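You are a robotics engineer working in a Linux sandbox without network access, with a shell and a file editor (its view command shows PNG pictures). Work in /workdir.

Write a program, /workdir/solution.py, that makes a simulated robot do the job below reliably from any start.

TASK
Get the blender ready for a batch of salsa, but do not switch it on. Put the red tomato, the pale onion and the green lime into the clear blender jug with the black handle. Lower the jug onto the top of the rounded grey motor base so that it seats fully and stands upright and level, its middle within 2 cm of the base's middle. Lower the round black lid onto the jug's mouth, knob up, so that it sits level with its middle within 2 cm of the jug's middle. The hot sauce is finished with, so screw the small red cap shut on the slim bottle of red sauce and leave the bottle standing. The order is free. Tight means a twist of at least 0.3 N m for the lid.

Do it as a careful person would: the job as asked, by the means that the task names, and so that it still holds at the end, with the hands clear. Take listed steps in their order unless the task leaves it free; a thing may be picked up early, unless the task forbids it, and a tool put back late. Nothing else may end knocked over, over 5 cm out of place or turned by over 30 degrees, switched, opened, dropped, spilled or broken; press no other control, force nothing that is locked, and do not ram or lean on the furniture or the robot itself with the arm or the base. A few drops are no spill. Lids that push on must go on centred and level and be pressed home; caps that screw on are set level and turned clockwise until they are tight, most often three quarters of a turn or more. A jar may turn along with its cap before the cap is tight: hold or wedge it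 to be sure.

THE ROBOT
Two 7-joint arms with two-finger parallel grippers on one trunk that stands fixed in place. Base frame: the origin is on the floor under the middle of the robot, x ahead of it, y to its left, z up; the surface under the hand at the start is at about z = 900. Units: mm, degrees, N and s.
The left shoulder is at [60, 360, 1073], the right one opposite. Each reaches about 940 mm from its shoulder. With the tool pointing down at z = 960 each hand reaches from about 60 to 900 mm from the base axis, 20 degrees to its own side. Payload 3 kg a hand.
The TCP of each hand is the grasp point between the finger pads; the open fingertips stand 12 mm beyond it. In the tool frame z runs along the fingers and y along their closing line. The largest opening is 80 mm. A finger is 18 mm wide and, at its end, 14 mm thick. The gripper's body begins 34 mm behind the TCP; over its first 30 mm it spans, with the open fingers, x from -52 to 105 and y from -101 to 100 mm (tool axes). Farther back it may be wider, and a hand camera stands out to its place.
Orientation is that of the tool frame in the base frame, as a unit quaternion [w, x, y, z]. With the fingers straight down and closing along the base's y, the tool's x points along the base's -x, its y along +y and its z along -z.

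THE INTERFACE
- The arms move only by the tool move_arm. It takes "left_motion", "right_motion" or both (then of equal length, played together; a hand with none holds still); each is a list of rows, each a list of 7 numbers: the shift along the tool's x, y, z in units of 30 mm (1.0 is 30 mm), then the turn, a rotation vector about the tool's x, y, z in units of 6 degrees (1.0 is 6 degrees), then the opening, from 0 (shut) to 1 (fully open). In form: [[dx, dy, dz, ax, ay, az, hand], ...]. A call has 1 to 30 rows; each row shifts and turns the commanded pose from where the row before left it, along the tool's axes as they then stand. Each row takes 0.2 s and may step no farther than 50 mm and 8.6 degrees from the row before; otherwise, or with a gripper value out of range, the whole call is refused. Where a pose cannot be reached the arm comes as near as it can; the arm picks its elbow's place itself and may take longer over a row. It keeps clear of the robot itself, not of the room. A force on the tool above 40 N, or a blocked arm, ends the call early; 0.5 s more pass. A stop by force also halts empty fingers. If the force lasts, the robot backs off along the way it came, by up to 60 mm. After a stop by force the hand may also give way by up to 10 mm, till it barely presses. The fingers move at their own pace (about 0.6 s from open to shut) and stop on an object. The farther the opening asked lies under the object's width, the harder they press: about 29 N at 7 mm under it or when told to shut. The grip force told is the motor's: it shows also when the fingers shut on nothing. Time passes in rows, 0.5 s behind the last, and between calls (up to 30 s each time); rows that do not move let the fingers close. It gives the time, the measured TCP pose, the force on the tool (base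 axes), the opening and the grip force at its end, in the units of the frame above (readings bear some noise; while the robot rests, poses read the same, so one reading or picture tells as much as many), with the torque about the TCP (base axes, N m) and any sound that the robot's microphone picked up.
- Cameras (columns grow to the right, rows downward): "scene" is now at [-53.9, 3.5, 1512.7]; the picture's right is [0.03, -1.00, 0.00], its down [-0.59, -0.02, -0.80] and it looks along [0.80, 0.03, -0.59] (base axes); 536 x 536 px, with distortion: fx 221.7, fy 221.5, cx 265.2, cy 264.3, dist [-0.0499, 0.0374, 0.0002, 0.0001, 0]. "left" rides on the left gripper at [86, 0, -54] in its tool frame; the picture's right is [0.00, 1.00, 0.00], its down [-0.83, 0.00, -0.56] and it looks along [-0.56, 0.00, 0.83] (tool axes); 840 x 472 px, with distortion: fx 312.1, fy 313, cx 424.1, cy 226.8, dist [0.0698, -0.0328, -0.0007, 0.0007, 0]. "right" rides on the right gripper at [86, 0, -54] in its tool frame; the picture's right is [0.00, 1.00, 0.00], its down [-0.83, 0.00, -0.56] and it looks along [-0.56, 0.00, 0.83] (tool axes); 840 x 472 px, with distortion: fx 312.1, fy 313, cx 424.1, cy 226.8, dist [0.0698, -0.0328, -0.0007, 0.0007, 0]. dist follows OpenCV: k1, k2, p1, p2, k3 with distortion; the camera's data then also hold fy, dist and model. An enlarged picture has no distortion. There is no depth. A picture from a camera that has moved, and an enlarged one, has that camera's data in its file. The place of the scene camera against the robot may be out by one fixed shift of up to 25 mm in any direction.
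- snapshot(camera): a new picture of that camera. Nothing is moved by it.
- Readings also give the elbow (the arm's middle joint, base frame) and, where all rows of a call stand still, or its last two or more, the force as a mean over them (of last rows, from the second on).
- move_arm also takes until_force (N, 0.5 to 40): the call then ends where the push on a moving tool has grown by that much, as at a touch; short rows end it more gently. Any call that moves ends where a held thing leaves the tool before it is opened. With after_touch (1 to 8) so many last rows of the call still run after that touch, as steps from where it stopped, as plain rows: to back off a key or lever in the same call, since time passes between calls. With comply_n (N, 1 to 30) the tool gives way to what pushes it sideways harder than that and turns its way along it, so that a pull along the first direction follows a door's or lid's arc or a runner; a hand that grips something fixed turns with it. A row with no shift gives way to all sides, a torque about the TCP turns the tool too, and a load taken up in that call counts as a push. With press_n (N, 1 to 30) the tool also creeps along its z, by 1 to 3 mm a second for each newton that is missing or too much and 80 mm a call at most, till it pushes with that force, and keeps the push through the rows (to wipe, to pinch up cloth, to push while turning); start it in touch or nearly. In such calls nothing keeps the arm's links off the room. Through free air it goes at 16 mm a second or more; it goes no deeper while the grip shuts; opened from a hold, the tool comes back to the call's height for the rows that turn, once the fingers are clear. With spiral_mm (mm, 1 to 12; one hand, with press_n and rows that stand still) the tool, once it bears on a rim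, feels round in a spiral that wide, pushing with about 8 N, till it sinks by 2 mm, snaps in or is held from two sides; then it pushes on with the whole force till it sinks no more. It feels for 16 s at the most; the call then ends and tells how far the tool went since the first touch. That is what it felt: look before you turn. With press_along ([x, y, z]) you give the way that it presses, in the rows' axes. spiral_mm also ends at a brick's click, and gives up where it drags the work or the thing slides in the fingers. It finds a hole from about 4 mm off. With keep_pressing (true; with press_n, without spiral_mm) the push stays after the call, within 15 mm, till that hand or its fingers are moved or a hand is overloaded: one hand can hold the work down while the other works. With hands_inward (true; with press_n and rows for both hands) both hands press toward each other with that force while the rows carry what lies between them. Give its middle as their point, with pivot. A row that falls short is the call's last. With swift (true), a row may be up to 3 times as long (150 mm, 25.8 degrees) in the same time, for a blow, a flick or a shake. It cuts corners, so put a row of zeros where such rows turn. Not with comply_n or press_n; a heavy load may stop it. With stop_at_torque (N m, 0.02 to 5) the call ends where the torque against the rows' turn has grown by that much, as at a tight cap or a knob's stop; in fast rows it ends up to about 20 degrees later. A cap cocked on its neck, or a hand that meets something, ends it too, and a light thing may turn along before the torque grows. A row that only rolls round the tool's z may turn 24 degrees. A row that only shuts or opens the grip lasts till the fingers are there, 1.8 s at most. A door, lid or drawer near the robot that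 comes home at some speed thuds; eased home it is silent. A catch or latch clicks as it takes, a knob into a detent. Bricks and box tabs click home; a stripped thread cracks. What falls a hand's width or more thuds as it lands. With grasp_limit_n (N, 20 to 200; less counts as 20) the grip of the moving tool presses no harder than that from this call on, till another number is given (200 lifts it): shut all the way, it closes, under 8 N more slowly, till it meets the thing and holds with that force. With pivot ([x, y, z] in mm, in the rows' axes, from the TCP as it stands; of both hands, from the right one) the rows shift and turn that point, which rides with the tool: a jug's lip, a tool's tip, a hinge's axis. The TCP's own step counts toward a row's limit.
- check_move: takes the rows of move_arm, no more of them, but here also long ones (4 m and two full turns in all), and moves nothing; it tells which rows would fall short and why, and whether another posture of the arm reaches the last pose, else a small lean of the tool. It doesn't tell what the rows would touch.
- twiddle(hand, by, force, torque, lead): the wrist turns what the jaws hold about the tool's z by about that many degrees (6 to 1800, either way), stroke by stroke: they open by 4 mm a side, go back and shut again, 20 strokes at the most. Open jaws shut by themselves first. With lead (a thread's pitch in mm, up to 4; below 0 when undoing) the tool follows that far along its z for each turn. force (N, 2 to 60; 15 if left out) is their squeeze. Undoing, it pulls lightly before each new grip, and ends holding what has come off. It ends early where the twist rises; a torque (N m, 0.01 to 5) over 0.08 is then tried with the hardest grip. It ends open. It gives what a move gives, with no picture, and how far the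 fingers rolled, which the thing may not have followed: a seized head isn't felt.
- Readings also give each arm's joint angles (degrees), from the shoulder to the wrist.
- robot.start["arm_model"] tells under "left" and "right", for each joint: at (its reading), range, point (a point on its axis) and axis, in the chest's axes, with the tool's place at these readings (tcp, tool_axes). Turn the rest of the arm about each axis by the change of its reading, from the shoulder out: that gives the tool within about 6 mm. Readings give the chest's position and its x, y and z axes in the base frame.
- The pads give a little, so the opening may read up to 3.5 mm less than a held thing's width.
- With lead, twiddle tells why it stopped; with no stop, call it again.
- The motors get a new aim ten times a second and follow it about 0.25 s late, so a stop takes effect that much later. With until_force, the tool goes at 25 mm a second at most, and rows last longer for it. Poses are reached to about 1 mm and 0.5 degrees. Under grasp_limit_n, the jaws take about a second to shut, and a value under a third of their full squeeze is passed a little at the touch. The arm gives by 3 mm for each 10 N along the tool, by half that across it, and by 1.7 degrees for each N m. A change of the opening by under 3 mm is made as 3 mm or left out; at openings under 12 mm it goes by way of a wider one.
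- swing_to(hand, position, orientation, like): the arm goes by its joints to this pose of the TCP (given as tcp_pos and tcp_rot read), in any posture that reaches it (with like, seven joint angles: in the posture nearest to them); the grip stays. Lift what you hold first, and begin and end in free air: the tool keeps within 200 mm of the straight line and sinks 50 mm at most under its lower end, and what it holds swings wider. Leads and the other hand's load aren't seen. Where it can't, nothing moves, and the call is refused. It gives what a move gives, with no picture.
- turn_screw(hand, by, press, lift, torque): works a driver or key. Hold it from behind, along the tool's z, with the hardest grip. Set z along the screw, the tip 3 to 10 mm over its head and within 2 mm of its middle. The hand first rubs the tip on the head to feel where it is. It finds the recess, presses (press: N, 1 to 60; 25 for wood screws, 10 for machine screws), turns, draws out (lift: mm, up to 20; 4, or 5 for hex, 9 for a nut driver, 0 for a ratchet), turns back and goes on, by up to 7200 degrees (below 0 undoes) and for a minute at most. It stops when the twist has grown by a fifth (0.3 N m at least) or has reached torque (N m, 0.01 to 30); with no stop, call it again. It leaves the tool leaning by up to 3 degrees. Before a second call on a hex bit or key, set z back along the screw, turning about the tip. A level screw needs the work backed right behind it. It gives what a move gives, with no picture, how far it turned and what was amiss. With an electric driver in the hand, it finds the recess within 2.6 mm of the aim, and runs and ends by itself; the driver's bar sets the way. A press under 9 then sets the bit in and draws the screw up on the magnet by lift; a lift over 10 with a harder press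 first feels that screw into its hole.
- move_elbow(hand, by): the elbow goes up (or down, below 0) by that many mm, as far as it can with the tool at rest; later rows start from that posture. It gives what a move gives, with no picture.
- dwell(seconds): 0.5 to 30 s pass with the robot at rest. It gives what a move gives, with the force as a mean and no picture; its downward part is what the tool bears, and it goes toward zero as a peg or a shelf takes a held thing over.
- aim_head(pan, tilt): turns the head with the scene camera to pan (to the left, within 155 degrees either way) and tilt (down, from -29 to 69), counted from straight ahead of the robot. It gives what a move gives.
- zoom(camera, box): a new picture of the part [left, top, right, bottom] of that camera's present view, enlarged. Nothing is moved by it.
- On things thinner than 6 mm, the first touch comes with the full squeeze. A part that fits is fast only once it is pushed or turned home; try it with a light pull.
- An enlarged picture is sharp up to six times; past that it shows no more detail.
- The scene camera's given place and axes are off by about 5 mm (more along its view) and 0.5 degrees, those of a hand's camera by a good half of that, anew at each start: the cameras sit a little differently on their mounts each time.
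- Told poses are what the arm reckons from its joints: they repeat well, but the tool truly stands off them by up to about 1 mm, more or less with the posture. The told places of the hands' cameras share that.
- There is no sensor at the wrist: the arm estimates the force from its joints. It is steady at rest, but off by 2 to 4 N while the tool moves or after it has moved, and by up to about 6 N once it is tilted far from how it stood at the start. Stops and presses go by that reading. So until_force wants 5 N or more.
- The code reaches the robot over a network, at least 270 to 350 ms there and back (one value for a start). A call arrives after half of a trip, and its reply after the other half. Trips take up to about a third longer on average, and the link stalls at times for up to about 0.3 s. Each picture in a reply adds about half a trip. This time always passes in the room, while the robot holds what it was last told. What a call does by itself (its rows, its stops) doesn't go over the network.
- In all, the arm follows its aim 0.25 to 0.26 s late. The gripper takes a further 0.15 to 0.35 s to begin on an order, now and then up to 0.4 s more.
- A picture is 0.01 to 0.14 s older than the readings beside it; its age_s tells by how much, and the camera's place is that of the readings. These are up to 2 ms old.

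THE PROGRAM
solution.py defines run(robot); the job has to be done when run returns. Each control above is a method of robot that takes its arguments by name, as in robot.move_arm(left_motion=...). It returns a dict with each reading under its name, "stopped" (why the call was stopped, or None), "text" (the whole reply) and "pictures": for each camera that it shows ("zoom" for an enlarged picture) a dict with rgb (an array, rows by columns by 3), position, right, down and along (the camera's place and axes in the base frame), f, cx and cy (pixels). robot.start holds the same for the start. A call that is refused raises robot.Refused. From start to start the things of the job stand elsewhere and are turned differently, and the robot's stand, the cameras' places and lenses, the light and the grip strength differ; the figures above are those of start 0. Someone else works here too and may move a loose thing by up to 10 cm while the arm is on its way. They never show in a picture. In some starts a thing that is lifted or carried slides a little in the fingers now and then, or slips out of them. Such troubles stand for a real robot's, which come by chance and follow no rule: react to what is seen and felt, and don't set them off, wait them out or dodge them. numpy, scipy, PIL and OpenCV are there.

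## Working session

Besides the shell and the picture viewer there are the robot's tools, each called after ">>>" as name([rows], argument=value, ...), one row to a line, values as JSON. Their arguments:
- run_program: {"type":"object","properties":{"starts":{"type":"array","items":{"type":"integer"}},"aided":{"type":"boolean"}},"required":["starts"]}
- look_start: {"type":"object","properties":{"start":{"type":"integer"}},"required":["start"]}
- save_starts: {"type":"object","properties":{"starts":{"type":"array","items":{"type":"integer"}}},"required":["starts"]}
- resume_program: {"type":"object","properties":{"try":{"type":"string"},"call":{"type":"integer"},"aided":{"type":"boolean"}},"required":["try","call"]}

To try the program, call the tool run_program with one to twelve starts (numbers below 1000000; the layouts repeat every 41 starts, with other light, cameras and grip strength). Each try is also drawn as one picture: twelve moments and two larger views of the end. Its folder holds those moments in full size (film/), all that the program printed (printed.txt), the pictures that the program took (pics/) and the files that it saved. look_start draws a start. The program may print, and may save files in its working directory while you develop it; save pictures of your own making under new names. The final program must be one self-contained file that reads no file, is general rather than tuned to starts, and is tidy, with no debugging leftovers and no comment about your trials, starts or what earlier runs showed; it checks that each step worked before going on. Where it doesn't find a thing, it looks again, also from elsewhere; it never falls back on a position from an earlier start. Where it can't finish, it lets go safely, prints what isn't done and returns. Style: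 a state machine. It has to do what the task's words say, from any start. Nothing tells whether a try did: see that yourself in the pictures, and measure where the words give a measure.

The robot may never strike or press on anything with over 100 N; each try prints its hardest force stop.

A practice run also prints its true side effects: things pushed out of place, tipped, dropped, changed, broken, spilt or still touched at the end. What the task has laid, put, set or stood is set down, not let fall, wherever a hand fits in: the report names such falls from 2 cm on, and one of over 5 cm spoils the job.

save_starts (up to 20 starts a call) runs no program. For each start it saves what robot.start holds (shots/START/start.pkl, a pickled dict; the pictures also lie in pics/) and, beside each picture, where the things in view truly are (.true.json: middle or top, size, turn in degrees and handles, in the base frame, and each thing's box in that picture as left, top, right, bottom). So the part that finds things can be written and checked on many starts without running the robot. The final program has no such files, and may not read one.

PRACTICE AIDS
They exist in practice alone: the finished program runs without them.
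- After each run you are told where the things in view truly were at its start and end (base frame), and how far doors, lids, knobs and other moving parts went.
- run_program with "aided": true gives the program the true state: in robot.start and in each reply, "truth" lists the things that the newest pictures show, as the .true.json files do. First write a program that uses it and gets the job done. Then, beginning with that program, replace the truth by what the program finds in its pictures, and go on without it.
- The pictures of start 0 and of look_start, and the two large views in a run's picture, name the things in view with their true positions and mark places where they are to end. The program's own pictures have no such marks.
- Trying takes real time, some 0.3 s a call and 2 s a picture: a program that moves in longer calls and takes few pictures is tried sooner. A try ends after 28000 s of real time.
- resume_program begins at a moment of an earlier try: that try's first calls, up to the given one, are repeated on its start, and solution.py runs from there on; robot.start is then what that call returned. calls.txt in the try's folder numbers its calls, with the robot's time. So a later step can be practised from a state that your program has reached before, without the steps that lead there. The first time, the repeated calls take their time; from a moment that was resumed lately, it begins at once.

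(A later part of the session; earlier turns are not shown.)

```bash
cd /workdir; wc -l src/*.py; cat src/e_job.py | sed -n 1,420p
```

```text
   86 src/a_head.py
  317 src/b_vision.py
  198 src/c_model.py
  450 src/d_plan.py
  613 src/e_job.py
 1664 total


# ---------------------------------------------------------------- the robot

class Body:
    """The robot's controls, in poses and postures instead of rows."""

    def __init__(self, robot):
        self.robot, self.now = robot, dict(robot.start)
        self.asked = dict.fromkeys(HANDS, 80.0)
        self.shift, self.cast = {}, {}

    def call(self, control, **arguments):
        """Runs a control and tells why it stopped, if it did."""
        try:
            reply = getattr(self.robot, control)(**arguments)
        except self.robot.Refused as refusal:
            raise Refusal(f"{control} was refused: {refusal}") from None
        self.now.update(reply)
        return reply.get("stopped")

    def read(self, hand, reading):
        return np.array(self.now[f"{hand}_{reading}"], float)

    def pose(self, hand):
        return self.read(hand, "tcp_pos"), Rotation.from_quat(np.roll(self.read(hand, "tcp_rot"), -1)).as_matrix()

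    def posture(self, hand):
        return self.read(hand, "joint angles")

    def calibrate(self, hand):
        """Finds how the hand camera sits on its mount from the present picture, and gives that view."""
        picture = self.now["pictures"][hand]
        view = View(picture)
        shift, score = camera_shift(view, *self.pose(hand), self.read(hand, "opening"))
        self.shift[hand], self.cast[hand] = shift * (score > 0.45), view.cast
        return View(picture, self.shift[hand], self.cast[hand])

    def view(self, hand):
        self.call("snapshot", camera=hand)
        return View(self.now["pictures"][hand], self.shift[hand], self.cast[hand])

    def grip(self, hand, opening, **options):
        """Drives the fingers to an opening; asks again if a thing that shifts between them ends the call."""
        self.asked[hand] = opening
        for _ in range(3):
            if not self.call("move_arm", **{hand + "_motion": [[0, 0, 0, 0, 0, 0, opening / 80]] * 2}, **options):
                break

    def move(self, hand, pose, pace, touch=None, within=6):
        """A straight move, pace mm to a row. With touch (N), tells whether it ended at a touch."""
        at, rows = self.pose(hand), []
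        for place, axes in between(at, pose, min(steps(at, pose, pace, 5), 30)):
            rows.append([*((place - at[0]) @ at[1] / 30), *(np.degrees(rotvec(at[1].T @ axes)) / 6), self.asked[hand] / 80])
            at = place, axes
        options = {"until_force": touch} if touch else {}
        stopped = self.call("move_arm", **{hand + "_motion": np.round(rows, 4).tolist()}, **options)
        if stopped and touch and "as much as was asked" in stopped:
            return True
        if stopped:
            raise (Slip if "left the tool" in stopped else Trouble)(stopped)
        if steps(self.pose(hand), pose, within, within / 2) > 1:
            raise Trouble(f"the {hand} hand fell short of its pose")
        return False

    def swing(self, hand, arm, route, stage=45):
        """Goes by the joints through a list of postures, in stages of so many degrees."""
        for start, end in zip(route, route[1:]):
            stages = int(np.abs((end - start) * (1, 1, 1, 1, 0.7, 0.7, 0.3)).max() // stage) + 1
            for q in np.linspace(start, end, stages + 1)[1:]:
                place, axes = arm.pose(q[None])
                stopped = self.call("swing_to", hand=hand, position=place[0].tolist(), like=q.tolist(),
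                                    orientation=np.roll(Rotation.from_matrix(axes[0]).as_quat(), 1).tolist())
                if stopped or np.abs(self.posture(hand) - q).max() > 25:
                    raise Trouble(stopped or f"the {hand} arm took another posture")


# ---------------------------------------------------------------- the job

BLENDER_STEPS = {
    "jug": "the jug is not on the motor base", "onion": "the onion is not in the jug",
    "lime": "the lime is not in the jug", "tomato": "the tomato is not in the jug", "lid": "the lid is not on the jug",
}
SAUCE_STEPS = {
    "cap": "the cap is not on the bottle", "screw": "the cap is not screwed tight", "home": "the bottle is not back in its place",
}
WAITS_FOR = {"lid": ("jug",) + FRUITS, "home": ("cap", "screw")}
MOST_TRIES = 10

# For each thing: the least outline score to know it where it is expected, and to trust a find elsewhere.
SCORES = {"tomato": (0.3, 0.45), "lime": (0.3, 0.45), "onion": (0.25, 0.35), "lid": (0.28, 0.4),
          "jug": (0.25, 0.38), "base": (0.55, 0.78), "bottle": (0.15, 0.22), "cap": (0.28, 0.38)}

# For each thing: the opening asked and the force limit to hold it, and the least and the most that the opening then reads.
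HOLDS = {"tomato": (63.6, 200, 52, 69), "lime": (40, 20, 41, 62), "onion": (64, 28, 64.5, 78), "lid": (0, 200, 42, 56),
         "cap": (24.5, 20, 20, 31), "bottle": (0, 200, 16, 50), "jug": (0, 200, 1.2, 10)}

# Things that drop into a mouth: how deep, what depth shows that they are in, and how far apart to try on its rim.
SEATS = {"lid": (LID_PLUG, 4.5, 4.5), "cap": (11, 6.6, 1.2)}


def rings_of_tries(count):
    """Offsets on a honeycomb of unit pitch, nearest first."""
    offsets = grid(span(3, 1), span(3, 1)) @ [(1, 0, 0), (0.5, 0.866, 0)]
    return offsets[np.lexsort((bearing(offsets), norm(offsets).round(2)))[:count]]


class Job:
    """The state machine. Each state is a method that returns the name of the next one."""

    def __init__(self, robot):
        self.body, self.world, self.tactics = Body(robot), World(), Tactics(robot.start)
        self.done, self.tries, self.lost = {"home"}, Counter(), set(SCORES)
        self.steps = self.plan = self.in_hand = self.home = None
        self.trail, self.backs, self.views, self.overview = [], {}, [], {}

    def run(self):
        state = "orient"
        while state != "end":
            try:
                state = getattr(self, state)()
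            except Trouble as trouble:
                print(f"{state}: {trouble}")
                self.tries["recover"] += 1
                state = "recover" if self.tries["recover"] < 40 else "give_up"

    # ---- states

    def orient(self):
        """Calibrates the hand cameras and finds the counter."""
        views = [self.body.calibrate(hand) for hand in HANDS]
        self.world.origin, self.world.turn, _ = find_room(views)
        self.tactics.aim_rest(np.array([620.0, 0, COUNTER]))
        for hand in HANDS:
            self.body.swing(hand, self.tactics.arms[hand], [self.body.posture(hand), self.tactics.rest[hand]])
        self.views = views + [self.body.view(hand) for hand in HANDS]
        self.world.origin, self.world.turn, _ = find_room(self.views)
        self.tactics.aim_rest(self.world.from_room(np.array([250, 300, COUNTER])))
        return "survey"

    def survey(self):
        """With both hands at rest, checks where the things are; looks from elsewhere for any that are lost."""
        self.rest_hands()
        views, self.views = self.views or [self.body.view(hand) for hand in HANDS], []
        self.overview = dict(zip(HANDS, views[-2:]))
        self.find_things(views, SCORES)
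        targets = [self.world.place[name] for name in self.lost if name in self.world.place]
        targets += list(self.world.from_room(np.array([(330, 90, 900), (330, 380, 900), (120, 430, 900), (120, 130, 900.0)])))
        for target in targets:
            if self.lost:
                self.find_things(self.look_at(target), self.lost.copy())
        for name in self.lost:
            print(f"The {name} is nowhere to be seen.")
            self.world.place.pop(name, None)
        self.lost.clear()
        self.rest_hands()
        return "choose"

    def choose(self):
        """Plans the first open step that can be done now."""
        if self.steps is None:
            first = {"base", "bottle", "cap"} <= set(self.world.place) and self.tactics.sauce_goes_first(self.world)
            self.steps = [*SAUCE_STEPS, *BLENDER_STEPS] if first else [*BLENDER_STEPS, *SAUCE_STEPS]
        left = [step for step in self.steps if step not in self.done and self.tries[step] < MOST_TRIES]
        for step in left:
            if not set(WAITS_FOR.get(step, ())) & set(left):
                self.plan = self.plan_step(step) or self.plan_step(step)
                if self.plan:
                    self.tries[step] += 1
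                    return "reach"
        if not left:
            return "report"
        self.tries[left[0]] += 3
        self.lost = set(SCORES) - set(self.world.place) - self.done
        return "survey"

    def reach(self):
        """Brings the open fingers round the thing, looking at it on the way."""
        plan, hand = self.plan, self.plan.hand
        self.travel(hand, plan.q_before)
        self.approach(hand, plan, plan.name, 72 if plan.goal == "held" else GRIPS[plan.name][0])
        return "grasp"

    def grasp(self):
        plan, body = self.plan, self.body
        body.grip(plan.hand, HOLDS[plan.name][0], grasp_limit_n=HOLDS[plan.name][1])
        if plan.name == "tomato":
            self.feel_for_tomato()
        self.check_hold()
        if plan.goal == "held":
            return "screw"
        if plan.name == "bottle" and self.home is None:
            self.home = self.world.place["bottle"]
        self.in_hand, self.trail = (np.eye(3), -plan.offset @ plan.axes), [(plan.place, plan.axes)]
        return "carry"

    def carry(self):
        plan = self.plan
        for i, place in enumerate(plan.path):
            pose = place, plan.axes if i < 2 else plan.end_axes
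            if i == 0 or steps(self.body.pose(plan.hand), self.corrected(pose), 2, 1) > 1:
                self.bring(pose, 8 if i == 0 else 20)
                self.steady(pose)
                self.trail.append(pose)
            if plan.goal == "base" and i in (0, 3):
                self.check_base()
        return "seat" if plan.name in SEATS and plan.goal != "counter" else "lower"

    def lower(self):
        """Sets the thing down, or holds a fruit as deep in the jug's mouth as the hand fits."""
        plan = self.plan
        hover = plan.end + HOVER * UP, plan.end_axes
        if plan.goal == "jug":
            self.aim_at_mouth()
        elif self.steady(hover):
            self.steady(hover)
        beyond = 0 if plan.goal == "jug" else 5 if plan.name in FRUITS else 12
        for short in (6, 20):
            touched = self.bring((plan.end - beyond * UP, plan.end_axes), 3.5, 10 if plan.name == "jug" else 7)
            if plan.name == "jug" and not touched:
                self.lost.add("base")
                raise Trouble("nothing bears the jug")
            if self.above_end() < short:
                return "release"
        raise Trouble(f"the {plan.name} met something on the way down")

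    def seat(self):
        """Lowers the lid or the cap into its mouth; where it lands on the rim, tries a little beside."""
        plan = self.plan
        depth, enough, pitch = SEATS[plan.name]
        if plan.name == "cap":
            self.aim_at_neck()
        for offset in pitch * rings_of_tries(37):
            above = plan.end + offset + 5 * UP, plan.end_axes
            self.bring(above, 8)
            if not self.bring((plan.end + offset - (depth + 10) * UP, plan.end_axes), 1.5, 6):
                self.lost.add(plan.goal)
                raise Trouble(f"nothing bears the {plan.name}")
            if self.above_end() < -enough:
                plan["foot"] = plan.foot + offset
                return "release"
            self.bring(above, 8)
        raise Trouble(f"the {plan.name} did not find its seat")

    def release(self):
        """Lets go, draws back and sees whether the thing stands as it should."""
        plan, world = self.plan, self.world
        self.let_go()
        if plan.name in FRUITS and plan.goal == "jug":
            self.seek_in_jug([self.body.view(plan.hand)], plan.name)
            if plan.name not in self.done:
                raise Trouble(f"the {plan.name} is not seen in the jug")
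            return "survey"
        if plan.goal == "bottle":
            self.sight(plan.hand, "bottle", 8)
            return "survey"
        self.sight(plan.hand, plan.name, 26 if plan.name == "jug" else 20)
        if plan.name == "bottle":
            self.done = self.done | {"home"} if norm(world.place["bottle"] - self.home) < 35 else self.done - {"home"}
        elif plan.goal != "counter":
            if norm(flat(world.place[plan.name] - world.place[plan.goal])) > 11:
                raise Trouble(f"the {plan.name} is off the middle of the {plan.goal}")
            self.done.add(plan.name)
        return "survey"

    def screw(self):
        """With the bottle held, the other hand turns the cap till it is tight."""
        hand, body = OTHER[self.plan.hand], self.body
        self.travel(hand, self.plan.turn.q_before)
        self.approach(hand, self.plan.turn, "bottle", 50)
        body.grip(hand, 0, grasp_limit_n=200)
        if not 25 < body.read(hand, "opening") < 29:
            self.done.discard("cap")
            self.lost.add("cap")
            raise Trouble("the cap is not on the bottle")
        rolled, stopped = 0, None
        while rolled < 1400 and not stopped:
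            stopped = body.call("twiddle", hand=hand, by=540, force=20, torque=0.45, lead=3.5)
            rolled += abs(body.now.get("fingers rolled", 540))
        body.asked[hand] = 50
        if "twist" not in (stopped or ""):
            raise Trouble(f"the cap did not come tight ({stopped})")
        self.back_off(hand)
        self.sight(hand, "bottle", 10)
        self.done.add("screw")
        self.travel(hand, self.tactics.rest[hand])
        self.back_off(self.plan.hand)
        self.lost.add("bottle")
        return "survey"

    def recover(self):
        """Puts back what is still held, the way it came, and frees both hands."""
        if self.in_hand is not None:
            while self.trail and self.holding():
                place, axes = self.trail.pop()
                if self.trail:
                    self.bring((place, axes), 20)
                else:
                    self.bring((place - 5 * UP, axes), 3.5, 8)
            self.let_go()
        for hand in reversed(list(self.backs)):
            self.back_off(hand)
            self.travel(hand, self.tactics.rest[hand])
        return "survey"

    def give_up(self):
        """Lowers what is still held till it touches down, then opens the hands and draws them clear."""
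        body = self.body
        if self.in_hand is not None:
            place, axes = body.pose(self.plan.hand)
            with contextlib.suppress(Trouble):
                body.move(self.plan.hand, (flat(place) + COUNTER * UP, axes), 10, touch=8)
        for hand in HANDS:
            with contextlib.suppress(Trouble):
                body.grip(hand, 80)
                place, axes = body.pose(hand)
                body.move(hand, (place - 60 * axes[:, 2], axes), 10, touch=12)
        return "report"

    def report(self):
        missing = [text for step, text in {**BLENDER_STEPS, **SAUCE_STEPS}.items() if step not in self.done]
        print("Not done: " + "; ".join(missing) + "." if missing else "The blender is ready and the sauce is shut.")
        return "end"

    # ---- looking

    def find_things(self, views, names):
        """Brings the beliefs about the named things up to date, as far as the views show them."""
        world = self.world
        for name in SCORES:
            stowed = name in self.done and name not in world.place
            covered = name == "base" and world.place.get("jug", UP)[2] > COUNTER + 50
            if stowed or covered:
                self.lost.discard(name)
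            elif name in names and not (name in world.place and self.confirm(views, name)):
                anywhere = name in self.lost or name not in world.place
                if anywhere or name not in self.done:
                    find = self.search_for(views, name, None if anywhere else world.place[name])
                    if find:
                        world.place[name], world.yaw[name] = find
                        self.lost.discard(name)
                        self.done.discard(name)
                    elif anywhere and name in FRUITS:
                        self.seek_in_jug(views, name)
            hull = RED_HULLS.get(name)
            for view in views if hull is not None else ():
                if name in world.place:
                    view.drain(world.place[name] + hull)
                elif name in self.done and "jug" in world.place:
                    view.drain(world.place["jug"] + turned((55, 20), (66, JUG_HEIGHT)))

    def confirm(self, views, name):
        """Whether a thing is seen about where it is believed to be. A belief from close by beats a far view."""
        world = self.world
        known, lost = world.place[name], name in self.lost
        fits = [refine([view], name, known, world.yaw[name], 22 if lost else 10) for view in views]
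        place, yaw, score = max(fits, key=lambda fit: fit[2])
        if score < SCORES[name][lost]:
            return False
        if lost:
            world.place[name], world.yaw[name] = place, yaw
            self.lost.discard(name)
        return True

    def search_for(self, views, name, near):
        """Place and yaw of a thing on the free part of the counter, or only around a place that it has left; or None."""
        world = self.world
        tiles = world.from_room(grid(np.arange(40, 640, 80), np.arange(40, 720, 80), [COUNTER]))
        others = [(world.place[other], radius_of(other) + radius_of(name) - 22)
                  for other in world.place if other != name and other not in self.lost]

        def allowed(places):
            free = world.on_counter(places, 10) & (near is None or norm(flat(places - near)) < 125)
            for place, distance in others:
                free &= norm(flat(places - place)) > distance
            return free

        place, yaw, score = search(views, name, tiles if near is None else tiles[norm(flat(tiles - near)) < 180], allowed)
        return (place, yaw) if score > SCORES[name][1] and (near is None or norm(place - near) > 15) else None

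    def seek_in_jug(self, views, name):
        """Counts a fruit as done if it shows inside the jug."""
        world = self.world
        if "jug" in world.place and max(fruit_in_jug(view, name, world.place["jug"]) for view in views) > 0.35:
            self.stow(name)

    def stow(self, name):
        """From now on a fruit is part of the jug, or the cap of the bottle."""
        self.world.place.pop(name, None)
        self.lost.discard(name)
        self.done.add(name)

    def look_at(self, target):
        """A view of a place on the counter from nearly above it, by the hand that gets there more easily."""
        toward = unit(flat(-target))
        eyes = np.array([flat(target) + back * toward + z * UP for back in (30, 120, 220) for z in (1330, 1420)])
        self.rest_hands()
        options = [(hand, self.tactics.planner(self.world, hand).viewpoint(target, eyes, self.tactics.rest[hand]))
                   for hand in HANDS]
        hand, pose = min(options, key=lambda option: cost_of(option[1]))
        if pose is not None:
            self.travel(hand, pose.q)
        return [self.body.view(hand)]

    def sight(self, hand, name, reach, strictness=1.0):
        """Measures a thing from close by. The flatter the line of sight, the less it tells of the thing's distance."""
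        world, view = self.world, self.body.view(hand)
        known, yaw, mouth = world.place[name], world.yaw[name], world.cap_mouth
        bottle = "bottle side" if view.origin[2] < known[2] + 150 else "cap on" if "cap" in self.done else "bottle"
        shape = {"bottle": bottle, "cap": "cap top"}.get(name, name)
        if name == "jug":
            place, score = standing_jug(view, known, reach, not self.done.isdisjoint(FRUITS))
        elif name == "cap":
            place, mouth, score = lie_of_cap(view, known, mouth, reach)
        else:
            place, yaw, score = refine([view], shape, known, yaw, reach)
        if score < strictness * SCORES[name][0] or norm(place - known) > reach:
            self.lost.add(name)
            raise Trouble(f"the {name} is not where it was expected")
        ray = unit(known + SHAPES[shape][-1][2].mean(0)[2] * UP - view.origin)
```

```bash
cd /workdir; sed -n 420,620p src/e_job.py
```

```text
        ray = unit(known + SHAPES[shape][-1][2].mean(0)[2] * UP - view.origin)
        doubt, away = max(1 - (ray[2] / 0.55) ** 2, 0), unit(flat(ray))
        world.place[name], world.yaw[name] = place - doubt * ((place - known) @ away) * away, yaw
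        self.lost.discard(name)
        agreement, world.cap_mouth = mouth @ world.cap_mouth, mouth
        if agreement < 0.96:
            raise Trouble("the cap lies otherwise than was thought")

    def check_base(self):
        """Looks from the idle hand. The jug may hide the base's hub, so only one that newly shows beside it counts."""
        hand = OTHER[self.plan.hand]
        views = [self.body.view(hand)]
        find = not self.confirm(views, "base") and self.search_for(views, "base", self.world.place["base"])
        if find and refine([self.overview[hand]], "base", *find, 3)[2] < SCORES["base"][0]:
            self.lost.add("base")
            raise Trouble("the motor base has moved")

    def aim_at_mouth(self):
        """With a fruit over the jug, makes sure that the jug is there: by its rim, or else by the idle hand's view."""
        plan, known = self.plan, self.world.place["jug"]
        place, score = standing_jug(self.body.view(plan.hand), known, 7, True)
        if score > 0.2:
            self.world.place["jug"] = (known + place) / 2
            self.aim(self.world.place["jug"])
        elif not self.confirm([self.body.view(OTHER[plan.hand])], "jug"):
            self.lost.add("jug")
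            raise Trouble("the jug is not where it was expected")

    def aim_at_neck(self):
        plan, world = self.plan, self.world
        place, _, score = refine([self.body.view(plan.hand)], "neck", world.place["bottle"], 0, 7)
        if score < 0.25:
            self.lost.add("bottle")
            raise Trouble("the bottle is not where it was expected")
        world.place["bottle"] = place
        self.aim(place)

    def aim(self, middle):
        """Shifts the end of the plan sideways, so that the held thing comes over this middle."""
        shift = flat(middle - self.plan.foot)
        self.plan.update(end=self.plan.end + shift, foot=self.plan.foot + shift)

    # ---- handling

    def plan_step(self, step):
        world, tactics = self.world, self.tactics
        needs = {"jug": ("jug", "base"), "cap": ("cap", "bottle"), "screw": ("bottle",), "home": ("bottle",)}
        if not all(name in world.place for name in needs.get(step, (step, "jug"))):
            return None
        if step == "home":
            return tactics.back_to(world, "bottle", self.home)
        if step == "screw":
            return (tactics.screwing(world, 4) or tactics.to_work_spot(world)) if "cap" in self.done else None
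        if step == "cap" and world.cap_mouth[2] >= 0:
            return tactics.righting(world)
        if step in FRUITS:
            return tactics.into_jug(world, step)
        return {"jug": tactics.onto_base, "lid": tactics.onto_jug, "cap": tactics.onto_bottle}[step](world)

    def travel(self, hand, q):
        """Moves an arm through free air to a posture; where that fails, by a closer way and in shorter stages."""
        planner = self.tactics.planner(self.world, hand, self.body.posture(OTHER[hand]))
        for margin, stage in (25, 45), (25, 25), (20, 20), (16, 15), (12, 15), (8, 10):
            route = planner.free_path(self.body.posture(hand), q, self.tactics.rest[hand], margin)
            if route is not None:
                with contextlib.suppress(Refusal):
                    return self.body.swing(hand, planner.arm, route, stage)
        raise Trouble(f"no free way for the {hand} arm")

    def rest_hands(self):
        for hand, q in self.tactics.rest.items():
            if np.abs(self.body.posture(hand) - q).max() > 12:
                self.travel(hand, q)
            if self.body.asked[hand] < 80:
                self.body.grip(hand, 80)

    def approach(self, hand, plan, name, opening):
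        """Goes in along the fingers, in stages, and aims anew at each by what the hand's camera sees."""
        planned, way = plan.place, norm(plan.place - plan.before)
        self.body.grip(hand, opening)
        for distance in (way / 3, 0):
            self.sight(hand, name, 14)
            plan["place"] = self.world.place[name] + plan.offset
            if norm(plan.place - planned) > 14:
                raise Trouble(f"the {name} has moved")
            self.backs[hand] = opening, way - distance
            if self.body.move(hand, (plan.place - distance * plan.axes[:, 2], plan.axes), 5, touch=9):
                if norm(self.body.pose(hand)[0] - plan.place) > 4:
                    raise Trouble(f"the hand met something on its way to the {name}")
        self.sight(hand, name, 14, 0.6)
        if "path" in plan:
            plan.path[0] = plan.place + LIFT * UP

    def back_off(self, hand):
        """Opens the fingers and draws them back along themselves."""
        opening, distance = self.backs.pop(hand)
        self.body.grip(hand, opening)
        place, axes = self.body.pose(hand)
        self.body.move(hand, (place - distance * axes[:, 2], axes), 10, within=25)

    def feel_for_tomato(self):
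        """Shuts a little farther each time till the tomato is just held; the more it has yielded, the less is asked."""
        hand, body = self.plan.hand, self.body
        while body.asked[hand] > 56:
            first = body.read(hand, "grip_force")
            body.grip(hand, body.asked[hand])
            force = (first + body.read(hand, "grip_force")) / 2
            enough = np.interp(body.asked[hand], (60, 62), (2.2, 2.8))
            if enough < force < 7:
                return
            reached = np.clip(body.read(hand, "opening") - 0.5, body.asked[hand] - 1, body.asked[hand])
            opening = reached - (1 if force < 1.2 else 0.6)
            body.grip(hand, opening + 5)
            body.grip(hand, opening)

    def let_go(self):
        """Opens the hand and draws it clear. The thing is taken to be where it was left, till it has been seen."""
        plan, world = self.plan, self.world
        place = self.body.pose(plan.hand)[0]
        at_start, at_end = norm(place - plan.place), norm(place - plan.end)
        if at_end < min(at_start, 80):
            sunk = SEATS[plan.name][0] if plan.name in SEATS and plan.goal != "counter" else 0
            world.place[plan.name], world.yaw[plan.name] = plan.foot - sunk * UP, world.yaw[plan.name] + plan.turn
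            if "end_lean" in plan:
                mouth = plan.end_axes @ plan.axes.T @ world.cap_mouth
                world.cap_mouth = np.sign(mouth[2]) * UP if abs(mouth[2]) > 0.7 else unit(flat(mouth))
        self.lost.add(plan.name)
        if plan.name == "cap" and world.place["cap"][2] > COUNTER + 50:
            self.stow("cap")
        self.in_hand, self.backs[plan.hand] = None, (GRIPS[plan.name][0], 60 if min(at_start, at_end) < 100 else 0)
        self.back_off(plan.hand)

    def holding(self):
        hand, (least, most) = self.plan.hand, HOLDS[self.plan.name][2:]
        return least < self.body.read(hand, "opening") < most and self.body.read(hand, "grip_force") > 0.6

    def check_hold(self):
        if not self.holding():
            raise Trouble(f"the {self.plan.name} is not in the hand")

    def corrected(self, pose):
        """The pose that puts the held thing where this planned pose would, given how it now sits in the fingers."""
        (place, axes), (tilt, foot) = pose, self.in_hand
        return place + axes @ (-self.plan.offset @ self.plan.axes - tilt @ foot), axes @ tilt

    def above_end(self):
        """How much higher the held thing is than the plan would have it at its end."""
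        return self.body.pose(self.plan.hand)[0][2] - self.corrected((self.plan.end, self.plan.end_axes))[0][2]

    def bring(self, pose, pace, touch=None):
        """Moves the held thing to a planned pose, going on after a slide in the fingers; tells of a touch."""
        hand = self.plan.hand
        for _ in range(6):
            try:
                touched = self.body.move(hand, self.corrected(pose), pace, touch)
            except Slip:
                self.body.grip(hand, self.body.asked[hand])
                self.check_hold()
                self.see_hold()
            else:
                self.check_hold()
                return touched
        raise Trouble(f"the {self.plan.name} keeps slipping")

    def see_hold(self):
        """Sees how a thing now hangs in the fingers, where that matters for setting it down."""
        plan = self.plan
        place, axes = self.body.pose(plan.hand)
        foot = place + axes @ self.in_hand[1]
        if plan.name == "jug":
            offset = spin(UP, bearing(axes[:, 1]) - bearing(plan.axes[:, 1])) @ plan.offset
            foot, axis, score = hanging_jug(self.body.view(plan.hand), place - flat(offset), offset[2], foot)
            tilt = Rotation.align_vectors([UP @ plan.axes], [axis @ axes])[0]
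            if score > 0.35 and np.degrees(tilt.magnitude()) < 30:
                self.in_hand = tilt.as_matrix(), (foot - place) @ axes
        elif plan.name not in FRUITS and "end_lean" not in plan:
            shape = {"bottle": "cap on" if "cap" in self.done else "neck"}.get(plan.name, plan.name)
            drop, score = slide_in_fingers(self.body.view(plan.hand), shape, foot)
            if score > 0.45 and drop > 4.5:
                self.in_hand = np.eye(3), (foot - drop * UP - place) @ axes
                if drop > 8 and len(self.trail) == 1:
                    raise Trouble(f"the {plan.name} has slid to the tips of the fingers")

    def steady(self, pose):
        """Makes up for any sag or slide of the held thing at a planned pose; tells whether there was one."""
        self.see_hold()
        askew = steps(self.body.pose(self.plan.hand), self.corrected(pose), 3.5, 1.5) > 1
        if askew:
            self.bring(pose, 8)
        return askew


def run(robot):
    Job(robot).run()
```

View /workdir/runs/066_start3043/film.png

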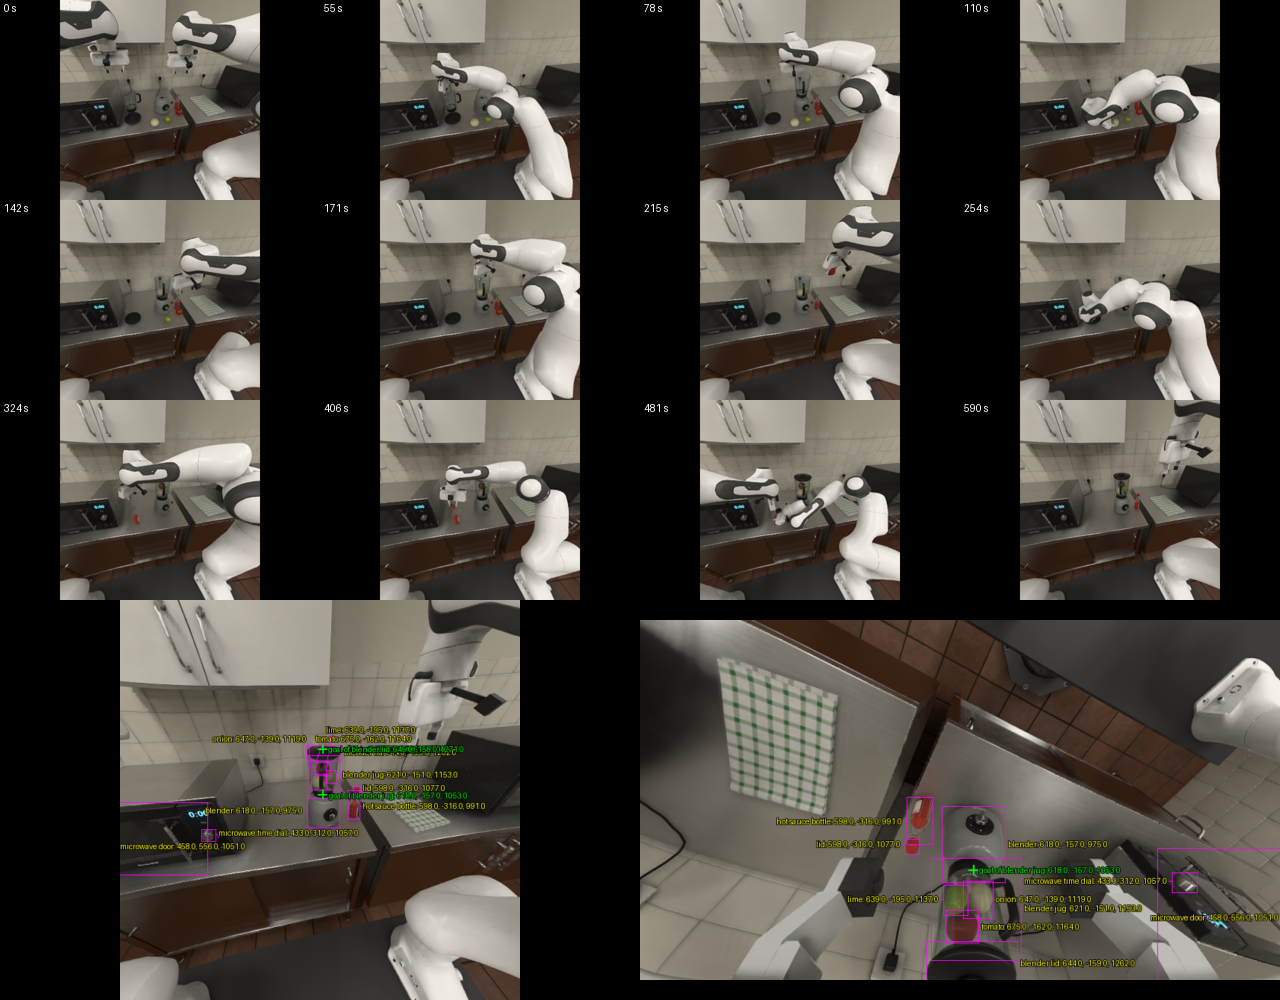

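```bash
cd /workdir; head -70 runs/066_start3043/calls.txt | cut -c1-220; ls runs/066_start3043/pics | head -60; cat dev/snaps.py
```

```text
1 4.7 s swing_to
2 6.6 s swing_to
3 6.9 s snapshot
4 7.3 s snapshot
5 27.2 s swing_to
6 27.5 s snapshot
7 31.1 s swing_to
8 49.6 s swing_to
9 52.5 s swing_to
10 55.2 s move_arm
11 55.5 s snapshot
12 59.0 s move_arm
13 59.3 s snapshot
14 61.7 s move_arm
15 62.0 s snapshot
16 64.0 s move_arm
17 65.5 s move_arm
18 66.0 s snapshot
19 68.1 s move_arm
20 68.4 s snapshot
21 72.1 s move_arm
22 72.4 s snapshot
23 77.5 s move_arm
24 77.8 s snapshot
25 79.8 s move_arm
26 80.2 s snapshot
27 80.7 s snapshot
28 84.4 s move_arm
29 86.2 s move_arm
30 88.5 s move_arm
31 88.8 s snapshot
32 91.2 s swing_to
33 93.1 s swing_to
34 94.9 s move_arm
35 95.2 s snapshot
36 95.8 s snapshot
37 100.8 s swing_to
38 102.7 s swing_to
39 104.5 s swing_to
40 105.7 s move_arm
41 106.1 s snapshot
42 109.6 s move_arm
43 110.0 s snapshot
44 112.2 s move_arm
45 112.6 s snapshot
46 114.5 s move_arm
47 116.0 s move_arm
48 120.5 s move_arm
49 123.5 s move_arm
50 124.7 s move_arm
51 125.0 s snapshot
52 127.5 s move_arm
53 129.2 s move_arm
54 131.4 s move_arm
55 131.7 s snapshot
56 134.0 s swing_to
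57 136.0 s swing_to
58 136.4 s snapshot
59 136.9 s snapshot
60 141.6 s swing_to
61 144.0 s swing_to
62 145.7 s move_arm
63 146.0 s snapshot
64 149.5 s move_arm
65 149.8 s snapshot
66 152.2 s move_arm
67 152.5 s snapshot
68 155.2 s move_arm
69 156.6 s move_arm
70 161.4 s move_arm
000_left.json
000_left.png
000_right.json
000_right.png
000_scene.json
000_scene.png
004_left.json
004_left.png
005_right.json
005_right.png
008_right.json
008_right.png
015_right.json
015_right.png
017_right.json
017_right.png
020_right.json
020_right.png
023_right.json
023_right.png
026_left.json
026_left.png
028_right.json
028_right.png
031_right.json
031_right.png
033_left.json
033_left.png
034_right.json
034_right.png
039_right.json
039_right.png
044_left.json
044_left.png
045_right.json
045_right.png
051_right.json
051_right.png
054_right.json
054_right.png
056_right.json
056_right.png
064_right.json
064_right.png
069_right.json
069_right.png
072_left.json
072_left.png
073_right.json
073_right.png
078_right.json
078_right.png
081_right.json
081_right.png
083_right.json
083_right.png
090_right.json
090_right.png
095_right.json
095_right.png
import cv2,glob,sys,numpy as np
def snap(d,c):
    F=sorted([f for f in glob.glob(d+'/pics/*.png') if '/000_' not in f],key=lambda f:int(f.split('/')[-1].split('_')[0]))
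    L=[l.split() for l in open(d+'/calls.txt') if l[0].isdigit()]
    S=[int(l[0]) for l in L if l[-1]=='snapshot']
    return F,S
rows=[]
for spec in sys.argv[1:]:
    d,c,n=spec.split(':'); d='/workdir/runs/'+d; F,S=snap(d,int(c)); n=int(n)
    idx=[i for i,s in enumerate(S) if s<=int(c)][n:] if n<0 else [i for i,s in enumerate(S) if s>=int(c)][:n]
    r=[]
    for i in idx:
        im=cv2.resize(cv2.imread(F[i])[170:400,320:530],None,fx=1.25,fy=1.25); cv2.putText(im,f"{d[-4:]} {S[i]}",(3,16),0,.55,(0,255,255),1); r.append(im)
    rows.append(np.hstack(r))
cv2.imwrite('/workdir/v/a.png',np.vstack(rows))
```

```bash
cd /workdir; cat src/b_vision.py
```

```text
# ---------------------------------------------------------------- vision

class View:
    """A picture, its camera, and colour maps on which outlines are scored."""

    def __init__(self, picture, shift=(0, 0, 0), cast=None):
        self.axes = np.array([picture["right"], picture["down"], picture["along"]], float)
        self.origin = np.array(picture["position"], float) + np.array(shift, float) @ self.axes
        self.f = np.array([picture["f"], picture.get("fy", picture["f"])], float)
        self.centre = np.array([picture["cx"], picture["cy"]], float)
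        self.dist = picture.get("dist")
        self.log = np.log(picture["rgb"].astype(np.float32) + 12)
        self.size = np.array(self.log.shape[1::-1])
        self.cast = self._colour_cast() if cast is None else cast
        self._maps = {}

    def _colour_cast(self):
        pixels = self.log[::4, ::4].reshape(-1, 3)
        chroma = pixels - pixels.mean(1, keepdims=True)
        return np.median(chroma[np.argsort(norm(chroma))[:len(chroma) // 2]], 0)

    def project(self, points):
        """Pixels of points; those behind the camera or far aside land off the picture."""
        local = (np.asarray(points) - self.origin) @ self.axes.T
        depth = np.maximum(local[..., 2], 1e-3)
        x, y = np.clip(local[..., 0] / depth, -1.7, 1.7), np.clip(local[..., 1] / depth, -1.7, 1.7)
        if self.dist is not None:
            k1, k2, p1, p2, _ = self.dist
            r2 = np.minimum(x * x + y * y, 2.9)
            k = 1 + k1 * r2 + k2 * r2 * r2
            x, y = (x * k + 2 * p1 * x * y + p2 * (r2 + 2 * x * x),
                    y * k + p1 * (r2 + 2 * y * y) + 2 * p2 * x * y)
        return np.stack([x, y], -1) * self.f + self.centre

    def shows(self, points, margin=2):
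        pixels = self.project(points)
        return ((pixels > margin) & (pixels < self.size - 1 - margin)).all(-1)

    def pixel_size(self, point):
        return max((np.asarray(point) - self.origin) @ self.axes[2], 30) / self.f[0]

    def map(self, colour, blur):
        """How much of a colour each pixel has, scaled so that a good edge is a step of one."""
        key = colour, round(np.log(max(blur, 0.7)) * 3)
        if key not in self._maps:
            r, g, b = cv2.split((self.log - self.cast).astype(np.float32))
            red, yellow, light = r - g, (r + g) / 2 - b, (r + g + b) / 3
            if colour == "red":
                image = np.clip(red - 0.5 * np.maximum(g - b - 0.1, 0), 0, 1.1) / 0.35
            elif colour == "green":
                image = np.clip(g - b - 2 * np.maximum(red, 0), 0, 1.2) / 0.4
            elif colour == "pale":
                image = np.maximum(yellow - 2 * np.maximum(yellow - 0.55, 0)
                                   - 2 * np.maximum(red - 0.25, 0) - 2 * np.maximum(-red, 0), -0.05) / 0.13
            elif colour == "tint":
                image = ((g + b) / 2 - r) / 0.008
            else:
                image = light / {"dark": -0.25, "light": 0.25}[colour]
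            self._maps[key] = cv2.GaussianBlur(image, (0, 0), np.exp(key[1] / 3))
        return self._maps[key]

    def sample(self, image, points):
        """The image at an N x M array of points; NaN where they are off the picture."""
        pixels = self.project(points).astype(np.float32)
        return cv2.remap(image, pixels[..., 0], pixels[..., 1], cv2.INTER_LINEAR,
                         borderMode=cv2.BORDER_CONSTANT, borderValue=float("nan"))

    def contrast(self, colour, points, outward, shifts, width):
        """For each shift of an outline: how well its inside stands out (-1 to 1), and the share in view."""
        size = self.pixel_size(points.mean(0) + shifts.mean(0))
        width = max(width, 1.3 * size)
        image = self.map(colour, 0.45 * width / size)
        moved = points + shifts[:, None]
        step = self.sample(image, moved - width * outward) - self.sample(image, moved + width * outward)
        return np.nan_to_num(0.75 * np.tanh(step) + 0.25 * np.tanh(step / 4)).mean(1), np.isfinite(step).mean(1)

    def alignment(self, curves, blur):
        """For closed curves (N x M points): how well edges of either sign run along each, and its share in view."""
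        if ("edges", blur) not in self._maps:
            gy, gx = np.gradient(cv2.GaussianBlur(self.log.mean(2), (0, 0), 1))
            doubled = np.dstack([gy * gy - gx * gx, -2 * gx * gy]) / (gx * gx + gy * gy + 1.6e-5)[..., None]
            self._maps["edges", blur] = cv2.GaussianBlur(doubled, (0, 0), blur)
        pixels = self.project(curves)
        x, y = np.moveaxis(unit(np.roll(pixels, -1, 1) - np.roll(pixels, 1, 1)), -1, 0)
        edges = self.sample(self._maps["edges", blur], curves)
        along = edges[..., 0] * (x * x - y * y) + edges[..., 1] * 2 * x * y
        return np.nan_to_num(along).mean(1), np.isfinite(along).mean(1)

    def drain(self, hull):
        """Takes the colour out of the silhouette of a known thing, so that it passes for no other."""
        if self.shows(hull.mean(0), -60):
            mask = cv2.fillConvexPoly(np.zeros(self.log.shape[:2], np.uint8),
                                      cv2.convexHull(self.project(hull).round().astype(np.int32)), 1) > 0
            self.log[mask] = self.log[mask].mean(1, keepdims=True) + self.cast
            self._maps = {}

    def outline(self, hull, count):
        """Evenly spaced points on the silhouette of a convex cloud, and their outward directions."""
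        look = unit(hull.mean(0) - self.origin)
        across = unit(np.cross(look, (0.01, 0.02, 1)))
        plane = np.array([across, np.cross(look, across)])
        rays = hull - self.origin
        image = (rays @ plane.T) / np.maximum(rays @ look, 1)[:, None]
        ring = cv2.convexHull((image * 1000).astype(np.float32), returnPoints=False).ravel()
        ring = np.append(ring, ring[0])
        length = np.append(0, np.cumsum(norm(np.diff(image[ring], axis=0))))
        at = np.linspace(0, length[-1], count, endpoint=False)
        points = np.stack([np.interp(at, length, column) for column in hull[ring].T], -1)
        outward = unit(np.cross(np.roll(points, -1, 0) - np.roll(points, 1, 0), points - self.origin))
        return points, outward * np.sign((outward * (points - points.mean(0))).sum())


def turned(*rings):
    """Points on a body of revolution, from (radius, height) pairs."""
    circle = heading(np.arange(0, 360, 7.5))
    return np.vstack([circle * r + UP * h for r, h in rings])


def egg(a, b, c, height, boxy=1.0):
    t = np.radians(np.linspace(-85, 85, 15))
    rings = zip(np.cos(t) ** boxy, np.sign(t) * np.abs(np.sin(t)) ** boxy)
    return turned(*rings) * (a, b, c) + UP * height


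def rod(a, b, radius):
    ball = egg(radius, radius, radius, 0)[::5]
    return np.vstack([ball + a, ball + b])


# Each thing as convex parts about its foot, x along its yaw: (colour, weight, points).
SHAPES = {
    "tomato": [("red", 1, egg(32.5, 32.5, 24.5, 25, 0.85))],
    "onion": [("pale", 1, egg(36.5, 36.5, 32, 32))],
    "lime": [("green", 1, egg(28.5, 24, 23, 23))],
    "lid": [("dark", 1, turned((61, 0), (73, 12), (73, 23), (25, 38)))],
    "jug": [("dark", 0.65, turned((51, 0), (51, 25))),
            ("dark", 0.35, rod((108, 0, 95), (108, 0, 170), 8.5))],
    "base": [("dark", 1, turned((15, 150)))],
    "bottle": [("red", 0.5, turned((21, 4), (21, 90))), ("red", 0.5, turned((13.6, 163), (13.6, 167.5)))],
    "bottle side": [("red", 0.35, turned((13.6, 163), (13.3, 186.5))), ("red", 0.65, turned((21.8, 4), (21.8, 90)))],
    "neck": [("red", 1, turned((13.6, 163), (13.6, 167.5)))],
    "cap": [("red", 1, turned((13.3, 0), (13.3, 16), (12, 18)))],
    "cap top": [("red", 1, turned((13.3, 0), (13.3, 16), (12, 18)))],
    "cap lying": [("red", 1, turned((13.3, -9), (13.3, 9)) @ spin((0, 1, 0), 90) + 13.5 * UP)],
    "cap on": [("red", 1, turned((13.6, 163), (13.3, 186.5), (12, 188.5)))],
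}
# Circles that show as thin edges on the clear jug, as (radius, height): its rim; the blade's hub and the collar.
JUG_RIM, JUG_BOTTOM = (69.5, 205), [(28.5, 28), (51, 31)]
RED_HULLS = {"tomato": egg(36, 36, 28, 25), "bottle": turned((26, 0), (26, 120), (17, 170))}


def match(views, name, place, yaw, shifts, width, count=40, parts=2):
    """Score of a shape at place + each shift, as a mean over the views that show it."""
    total, weight = np.zeros(len(shifts)), np.zeros(len(shifts))
    for view in views:
        for colour, share, cloud in SHAPES[name][:parts]:
            hull = place + cloud @ spin(UP, yaw).T
            if view.shows(hull.mean(0) + shifts[::max(1, len(shifts) // 9)], -60).any():
                points, outward = view.outline(hull, count)
                used = points[:, 2] > place[2] + (3 if name in ("cap top", "cap lying") else -3)
                score, seen = view.contrast(colour, points[used], outward[used], shifts, width)
                total += share * score
                weight += share * seen
    return total / np.maximum(weight, max(0.7, 0.6 * len(views)))


def refine(views, name, place, yaw, reach):
    """Best place and yaw of a thing within reach of a guess, and the score there."""
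    step, score, first = max(reach / 6, 1.5), 0.0, True
    while reach > 0.6:
        if name in ("jug", "lime", "cap lying"):
            half = (180 if name == "jug" else 90) if first else 8
            yaws = yaw + span(half, 6 if first else 2)
            scores = [match(views, name, place, y, np.zeros((1, 3)), max(step, 3))[0] for y in yaws]
            yaw = yaws[np.argmax(scores)]
        shifts = grid(span(reach, step), span(reach, step), [0])
        scores = match(views, name, place, yaw, shifts, np.clip(step, 1.2, 5), 64)
        place, score = place + shifts[scores.argmax()], scores.max()
        reach, step, first = min(1.5 * step, 0.6 * reach), step / 3, False
    return place, wrap(yaw), score


def slide_in_fingers(view, name, foot):
    """How far a held thing hangs lower than believed, and the score there."""
    drops = np.arange(-3, 18 if name in ("lid", "cap") else 27, 0.5)
    scores = match([view], name, foot, 0, -drops[:, None] * UP, 2, 64)
    return drops[scores.argmax()], scores.max()


def mouth_of_cap(view, middle, axis, believed):
    """Which way along its axis the cap's mouth faces: that end is a darker red within than round its rim."""
    near = axis * np.sign((view.origin - middle) @ axis)
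    end = middle + 9 * near
    if unit(view.origin - end) @ near < 0.5:
        return axis if axis @ believed >= 0 else -axis
    circle = Rotation.align_vectors([near], [UP])[0].apply(heading(np.arange(0, 360, 10)))
    red = np.log(np.maximum(np.exp(view.log[..., 0]) - np.exp(view.log[..., 1]), 0) + 5)
    rings = view.sample(red, end + np.arange(3, 15.1, 0.5)[:, None, None] * circle)
    hollow = np.median(rings[-9:].max(0)) - np.median(rings[:10])
    return near if hollow > 0.21 - 0.09 * (near @ believed) else -near


def lie_of_cap(view, place, mouth, reach):
    """Foot of the loose cap, the way its mouth faces, and the score. A new lie has to fit clearly better."""
    foot, _, score = refine([view], "cap top", place, 0, reach)
    side_foot, yaw, _ = refine([view], "cap lying", place, bearing(mouth), reach)
    side_foot, yaw, side_score = refine([view], "cap lying", side_foot, yaw, 4)
    if side_score > max(score + 0.08, 0.55) if mouth[2] else score < max(side_score + 0.08, 0.55):
        return side_foot, mouth_of_cap(view, side_foot + 13.5 * UP, heading(yaw), mouth), side_score
    return foot, mouth_of_cap(view, foot + 9 * UP, -UP, mouth), score


def search(views, name, tiles, allowed):
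    """Best match of a thing over square tiles of 80 mm, among the allowed places."""
    shifts = grid(span(40, 5), span(40, 5), [0])
    found = []
    for tile in tiles:
        scores = np.where(allowed(tile + shifts), match(views, name, tile, 0, shifts, 5, 24, 1), -1)
        found.append((scores.max(), tile + shifts[scores.argmax()]))
    found.sort(key=lambda item: -item[0])
    fits = [refine(views, name, place, 0.0, 9) for score, place in found[:6] if score > 0]
    return max(fits, key=lambda fit: fit[2], default=(None, 0.0, 0.0))


def circle_match(view, circles, feet, ups, blur):
    """Score of some of the jug's circles, at each of many feet and directions of its axis."""
    tilts = Rotation.from_rotvec(np.cross(UP, ups)).as_matrix()
    total, seen = np.sum([view.alignment(feet[:, None] + turned(c) @ tilts.swapaxes(1, 2), blur) for c in circles], 0)
    return total / np.maximum(seen, 0.55 * len(circles))


def standing_jug(view, foot, reach, filled):
    """Best foot of the upright jug near a guess, and the score there, from close by."""
    for reach, step, blur in (reach, 1, 2), (1.2, 0.3, 1):
        shifts = grid(span(reach, step), span(reach, step), [0])
        tint, seen = view.contrast("tint", foot + turned(JUG_RIM), turned((1, 0)), shifts, 1.8)
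        edges = circle_match(view, [JUG_RIM] if filled else [JUG_RIM, *JUG_BOTTOM], foot + shifts, UP[None], blur)
        scores = edges + (0.5 if filled else 0.2) * (tint / np.maximum(seen, 0.55) - edges)
        foot = foot + shifts[scores.argmax()]
    return foot, scores.max()


def hanging_jug(view, middle, drop, last_foot):
    """Foot and axis of the jug in the fingers, and the score. As taken, it hung from middle down by drop."""
    def fit(circles, feet, middles, blur):
        scores = circle_match(view, circles, feet, unit(middles - feet), blur)
        return feet[scores.argmax()], np.broadcast_to(middles, feet.shape)[scores.argmax()], scores.max()

    fits = []
    for feet in (middle - drop * UP + grid(span(54, 2), span(54, 2), (-2, -14)), last_foot + grid(span(8, 1), span(8, 1), [0])):
        foot = fit(JUG_BOTTOM, feet, middle, 2)[0]
        ray = foot + JUG_BOTTOM[0][1] * UP - view.origin
        tries = grid(span(4, 2), span(4, 2), middle[2] - drop - foot[2] + np.arange(-32, 8, 0.7))
        foot, top, _ = fit([JUG_RIM, *JUG_BOTTOM], foot + tries[:, 2:] * ray / ray[2], middle + flat(tries), 2)
        fits.append(fit([JUG_RIM, *JUG_BOTTOM], foot + grid(*[span(2, 0.5)] * 3), top, 1))
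    foot, top, score = max(fits, key=lambda item: item[2])
    return foot, unit(top - foot), score


def fruit_in_jug(view, name, foot):
    """Score of the best place for a fruit inside the jug."""
    shifts = grid(span(48, 4), span(48, 4), [0])
    return max(match([view], name, foot + height * UP, 0, shifts[norm(shifts) < 48], 4).max() for height in (30, 55, 80, 105))


def camera_shift(view, tcp, axes, opening):
    """How far a hand camera truly sits from its told place, from the edges of the finger pads."""
    points, outward = [], []
    for side, t in itertools.product((-1, 1), np.linspace(0.1, 0.85, 10)):
        y = side * (opening / 2 + 9.25)
        points += [(9.2, y, -4.4 + 15 * t), (9.2 - 17 * t, y, -4.4)]
        outward += [(0, side, 0)] * 2
    points, outward = tcp + np.array(points) @ axes.T, np.array(outward) @ axes.T
    best = np.zeros(3)
    for reach, step, width in (9, 1, 1.0), (1.5, 0.3, 0.6), (0.4, 0.1, 0.5):
        shifts = best + grid(*[span(reach, step)] * 3) * (1, 1, 2)
        moved = points - (shifts @ view.axes)[:, None]
        image = view.map("light", 1.8 * width)
        steps = view.sample(image, moved + width * outward) - view.sample(image, moved - width * outward)
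        scores = np.nan_to_num(np.tanh(steps / 4)).mean(1)
        best = shifts[scores.argmax()]
    return best, scores.max()


# Edges of the furniture in the room's frame: two ends, and the way to the darker side. The frame's origin
# is under the front right corner of the work counter, x towards the wall and y to the left.
ROOM_EDGES = (((0, 10, 900), (0, 590, 900), (-1, 0, 0)), ((0, -84, 900), (0, -400, 900), (-1, 0, 0)),
              ((10, 0, 900), (550, 0, 900), (0, -1, 0)), ((10, -74, 900), (550, -74, 900), (0, 1, 0)),
              ((115, 606, 1186), (400, 606, 1186), (0, -1, 0)), ((108, 620, 1186), (108, 900, 1186), (-1, 0, 0)))


def find_room(views):
    """The room frame's origin and yaw, and the score, from the straight edges of the furniture."""
    plan = grid(np.arange(100, 1100, 3), np.arange(-800, 800, 3), [COUNTER]).reshape(334, -1, 3)
    votes = np.zeros(90)
    for view in views:
        gx, gy = np.gradient(cv2.GaussianBlur(view.sample(view.map("light", 1), plan), (0, 0), 1.5))
        good = np.isfinite(gx + gy)
        angles = np.round(np.degrees(np.arctan2(gy[good], gx[good]))).astype(int) % 90
        votes += np.bincount(angles, np.clip(np.hypot(gx, gy)[good] - 0.05, 0, 0.3), 90)
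    square = np.argmax(votes + np.roll(votes, 1) + np.roll(votes, -1))
    points = np.vstack([np.linspace(a, b, 14) for a, b, _ in ROOM_EDGES])
    darker = np.repeat([edge[2] for edge in ROOM_EDGES], 14, 0)

    def fit(yaw, shifts, width):
        rot = spin(UP, yaw).T
        scores = sum(v.contrast("light", points @ rot, darker @ rot, shifts, width)[0] for v in views)
        return scores.max() / len(views), yaw, shifts[scores.argmax()]

    wide = grid(np.arange(50, 750, 10), np.arange(-700, 700, 10), [0])
    best = max((fit(yaw, wide, 10) for yaw in (square - 90, square)), key=lambda item: item[0])
    for reach, step, turn in (15, 3, 0.6), (4, 1, 0.2):
        shifts = best[2] + grid(span(reach, step), span(reach, step), [0])
        best = max((fit(best[1] + d, shifts, 4) for d in span(5 * turn, turn)), key=lambda item: item[0])
    return best[2], best[1], best[0]
```

```bash
cd /workdir; python3 - <<'E'
import cv2,numpy as np
d='runs/066_start3043/pics/'
names=['004_left','005_right','023_right','026_left','031_right','033_left','034_right','039_right']
ims=[]
for n in names:
    im=cv2.imread(d+n+'.png'); im=cv2.resize(im,None,fx=.8,fy=.8); cv2.putText(im,n,(5,20),0,.6,(0,255,255),2); ims.append(im)
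cv2.imwrite('v/a.png',np.vstack([np.hstack(ims[i:i+2]) for i in range(0,8,2)]))
E
```

```text
(no output)
```

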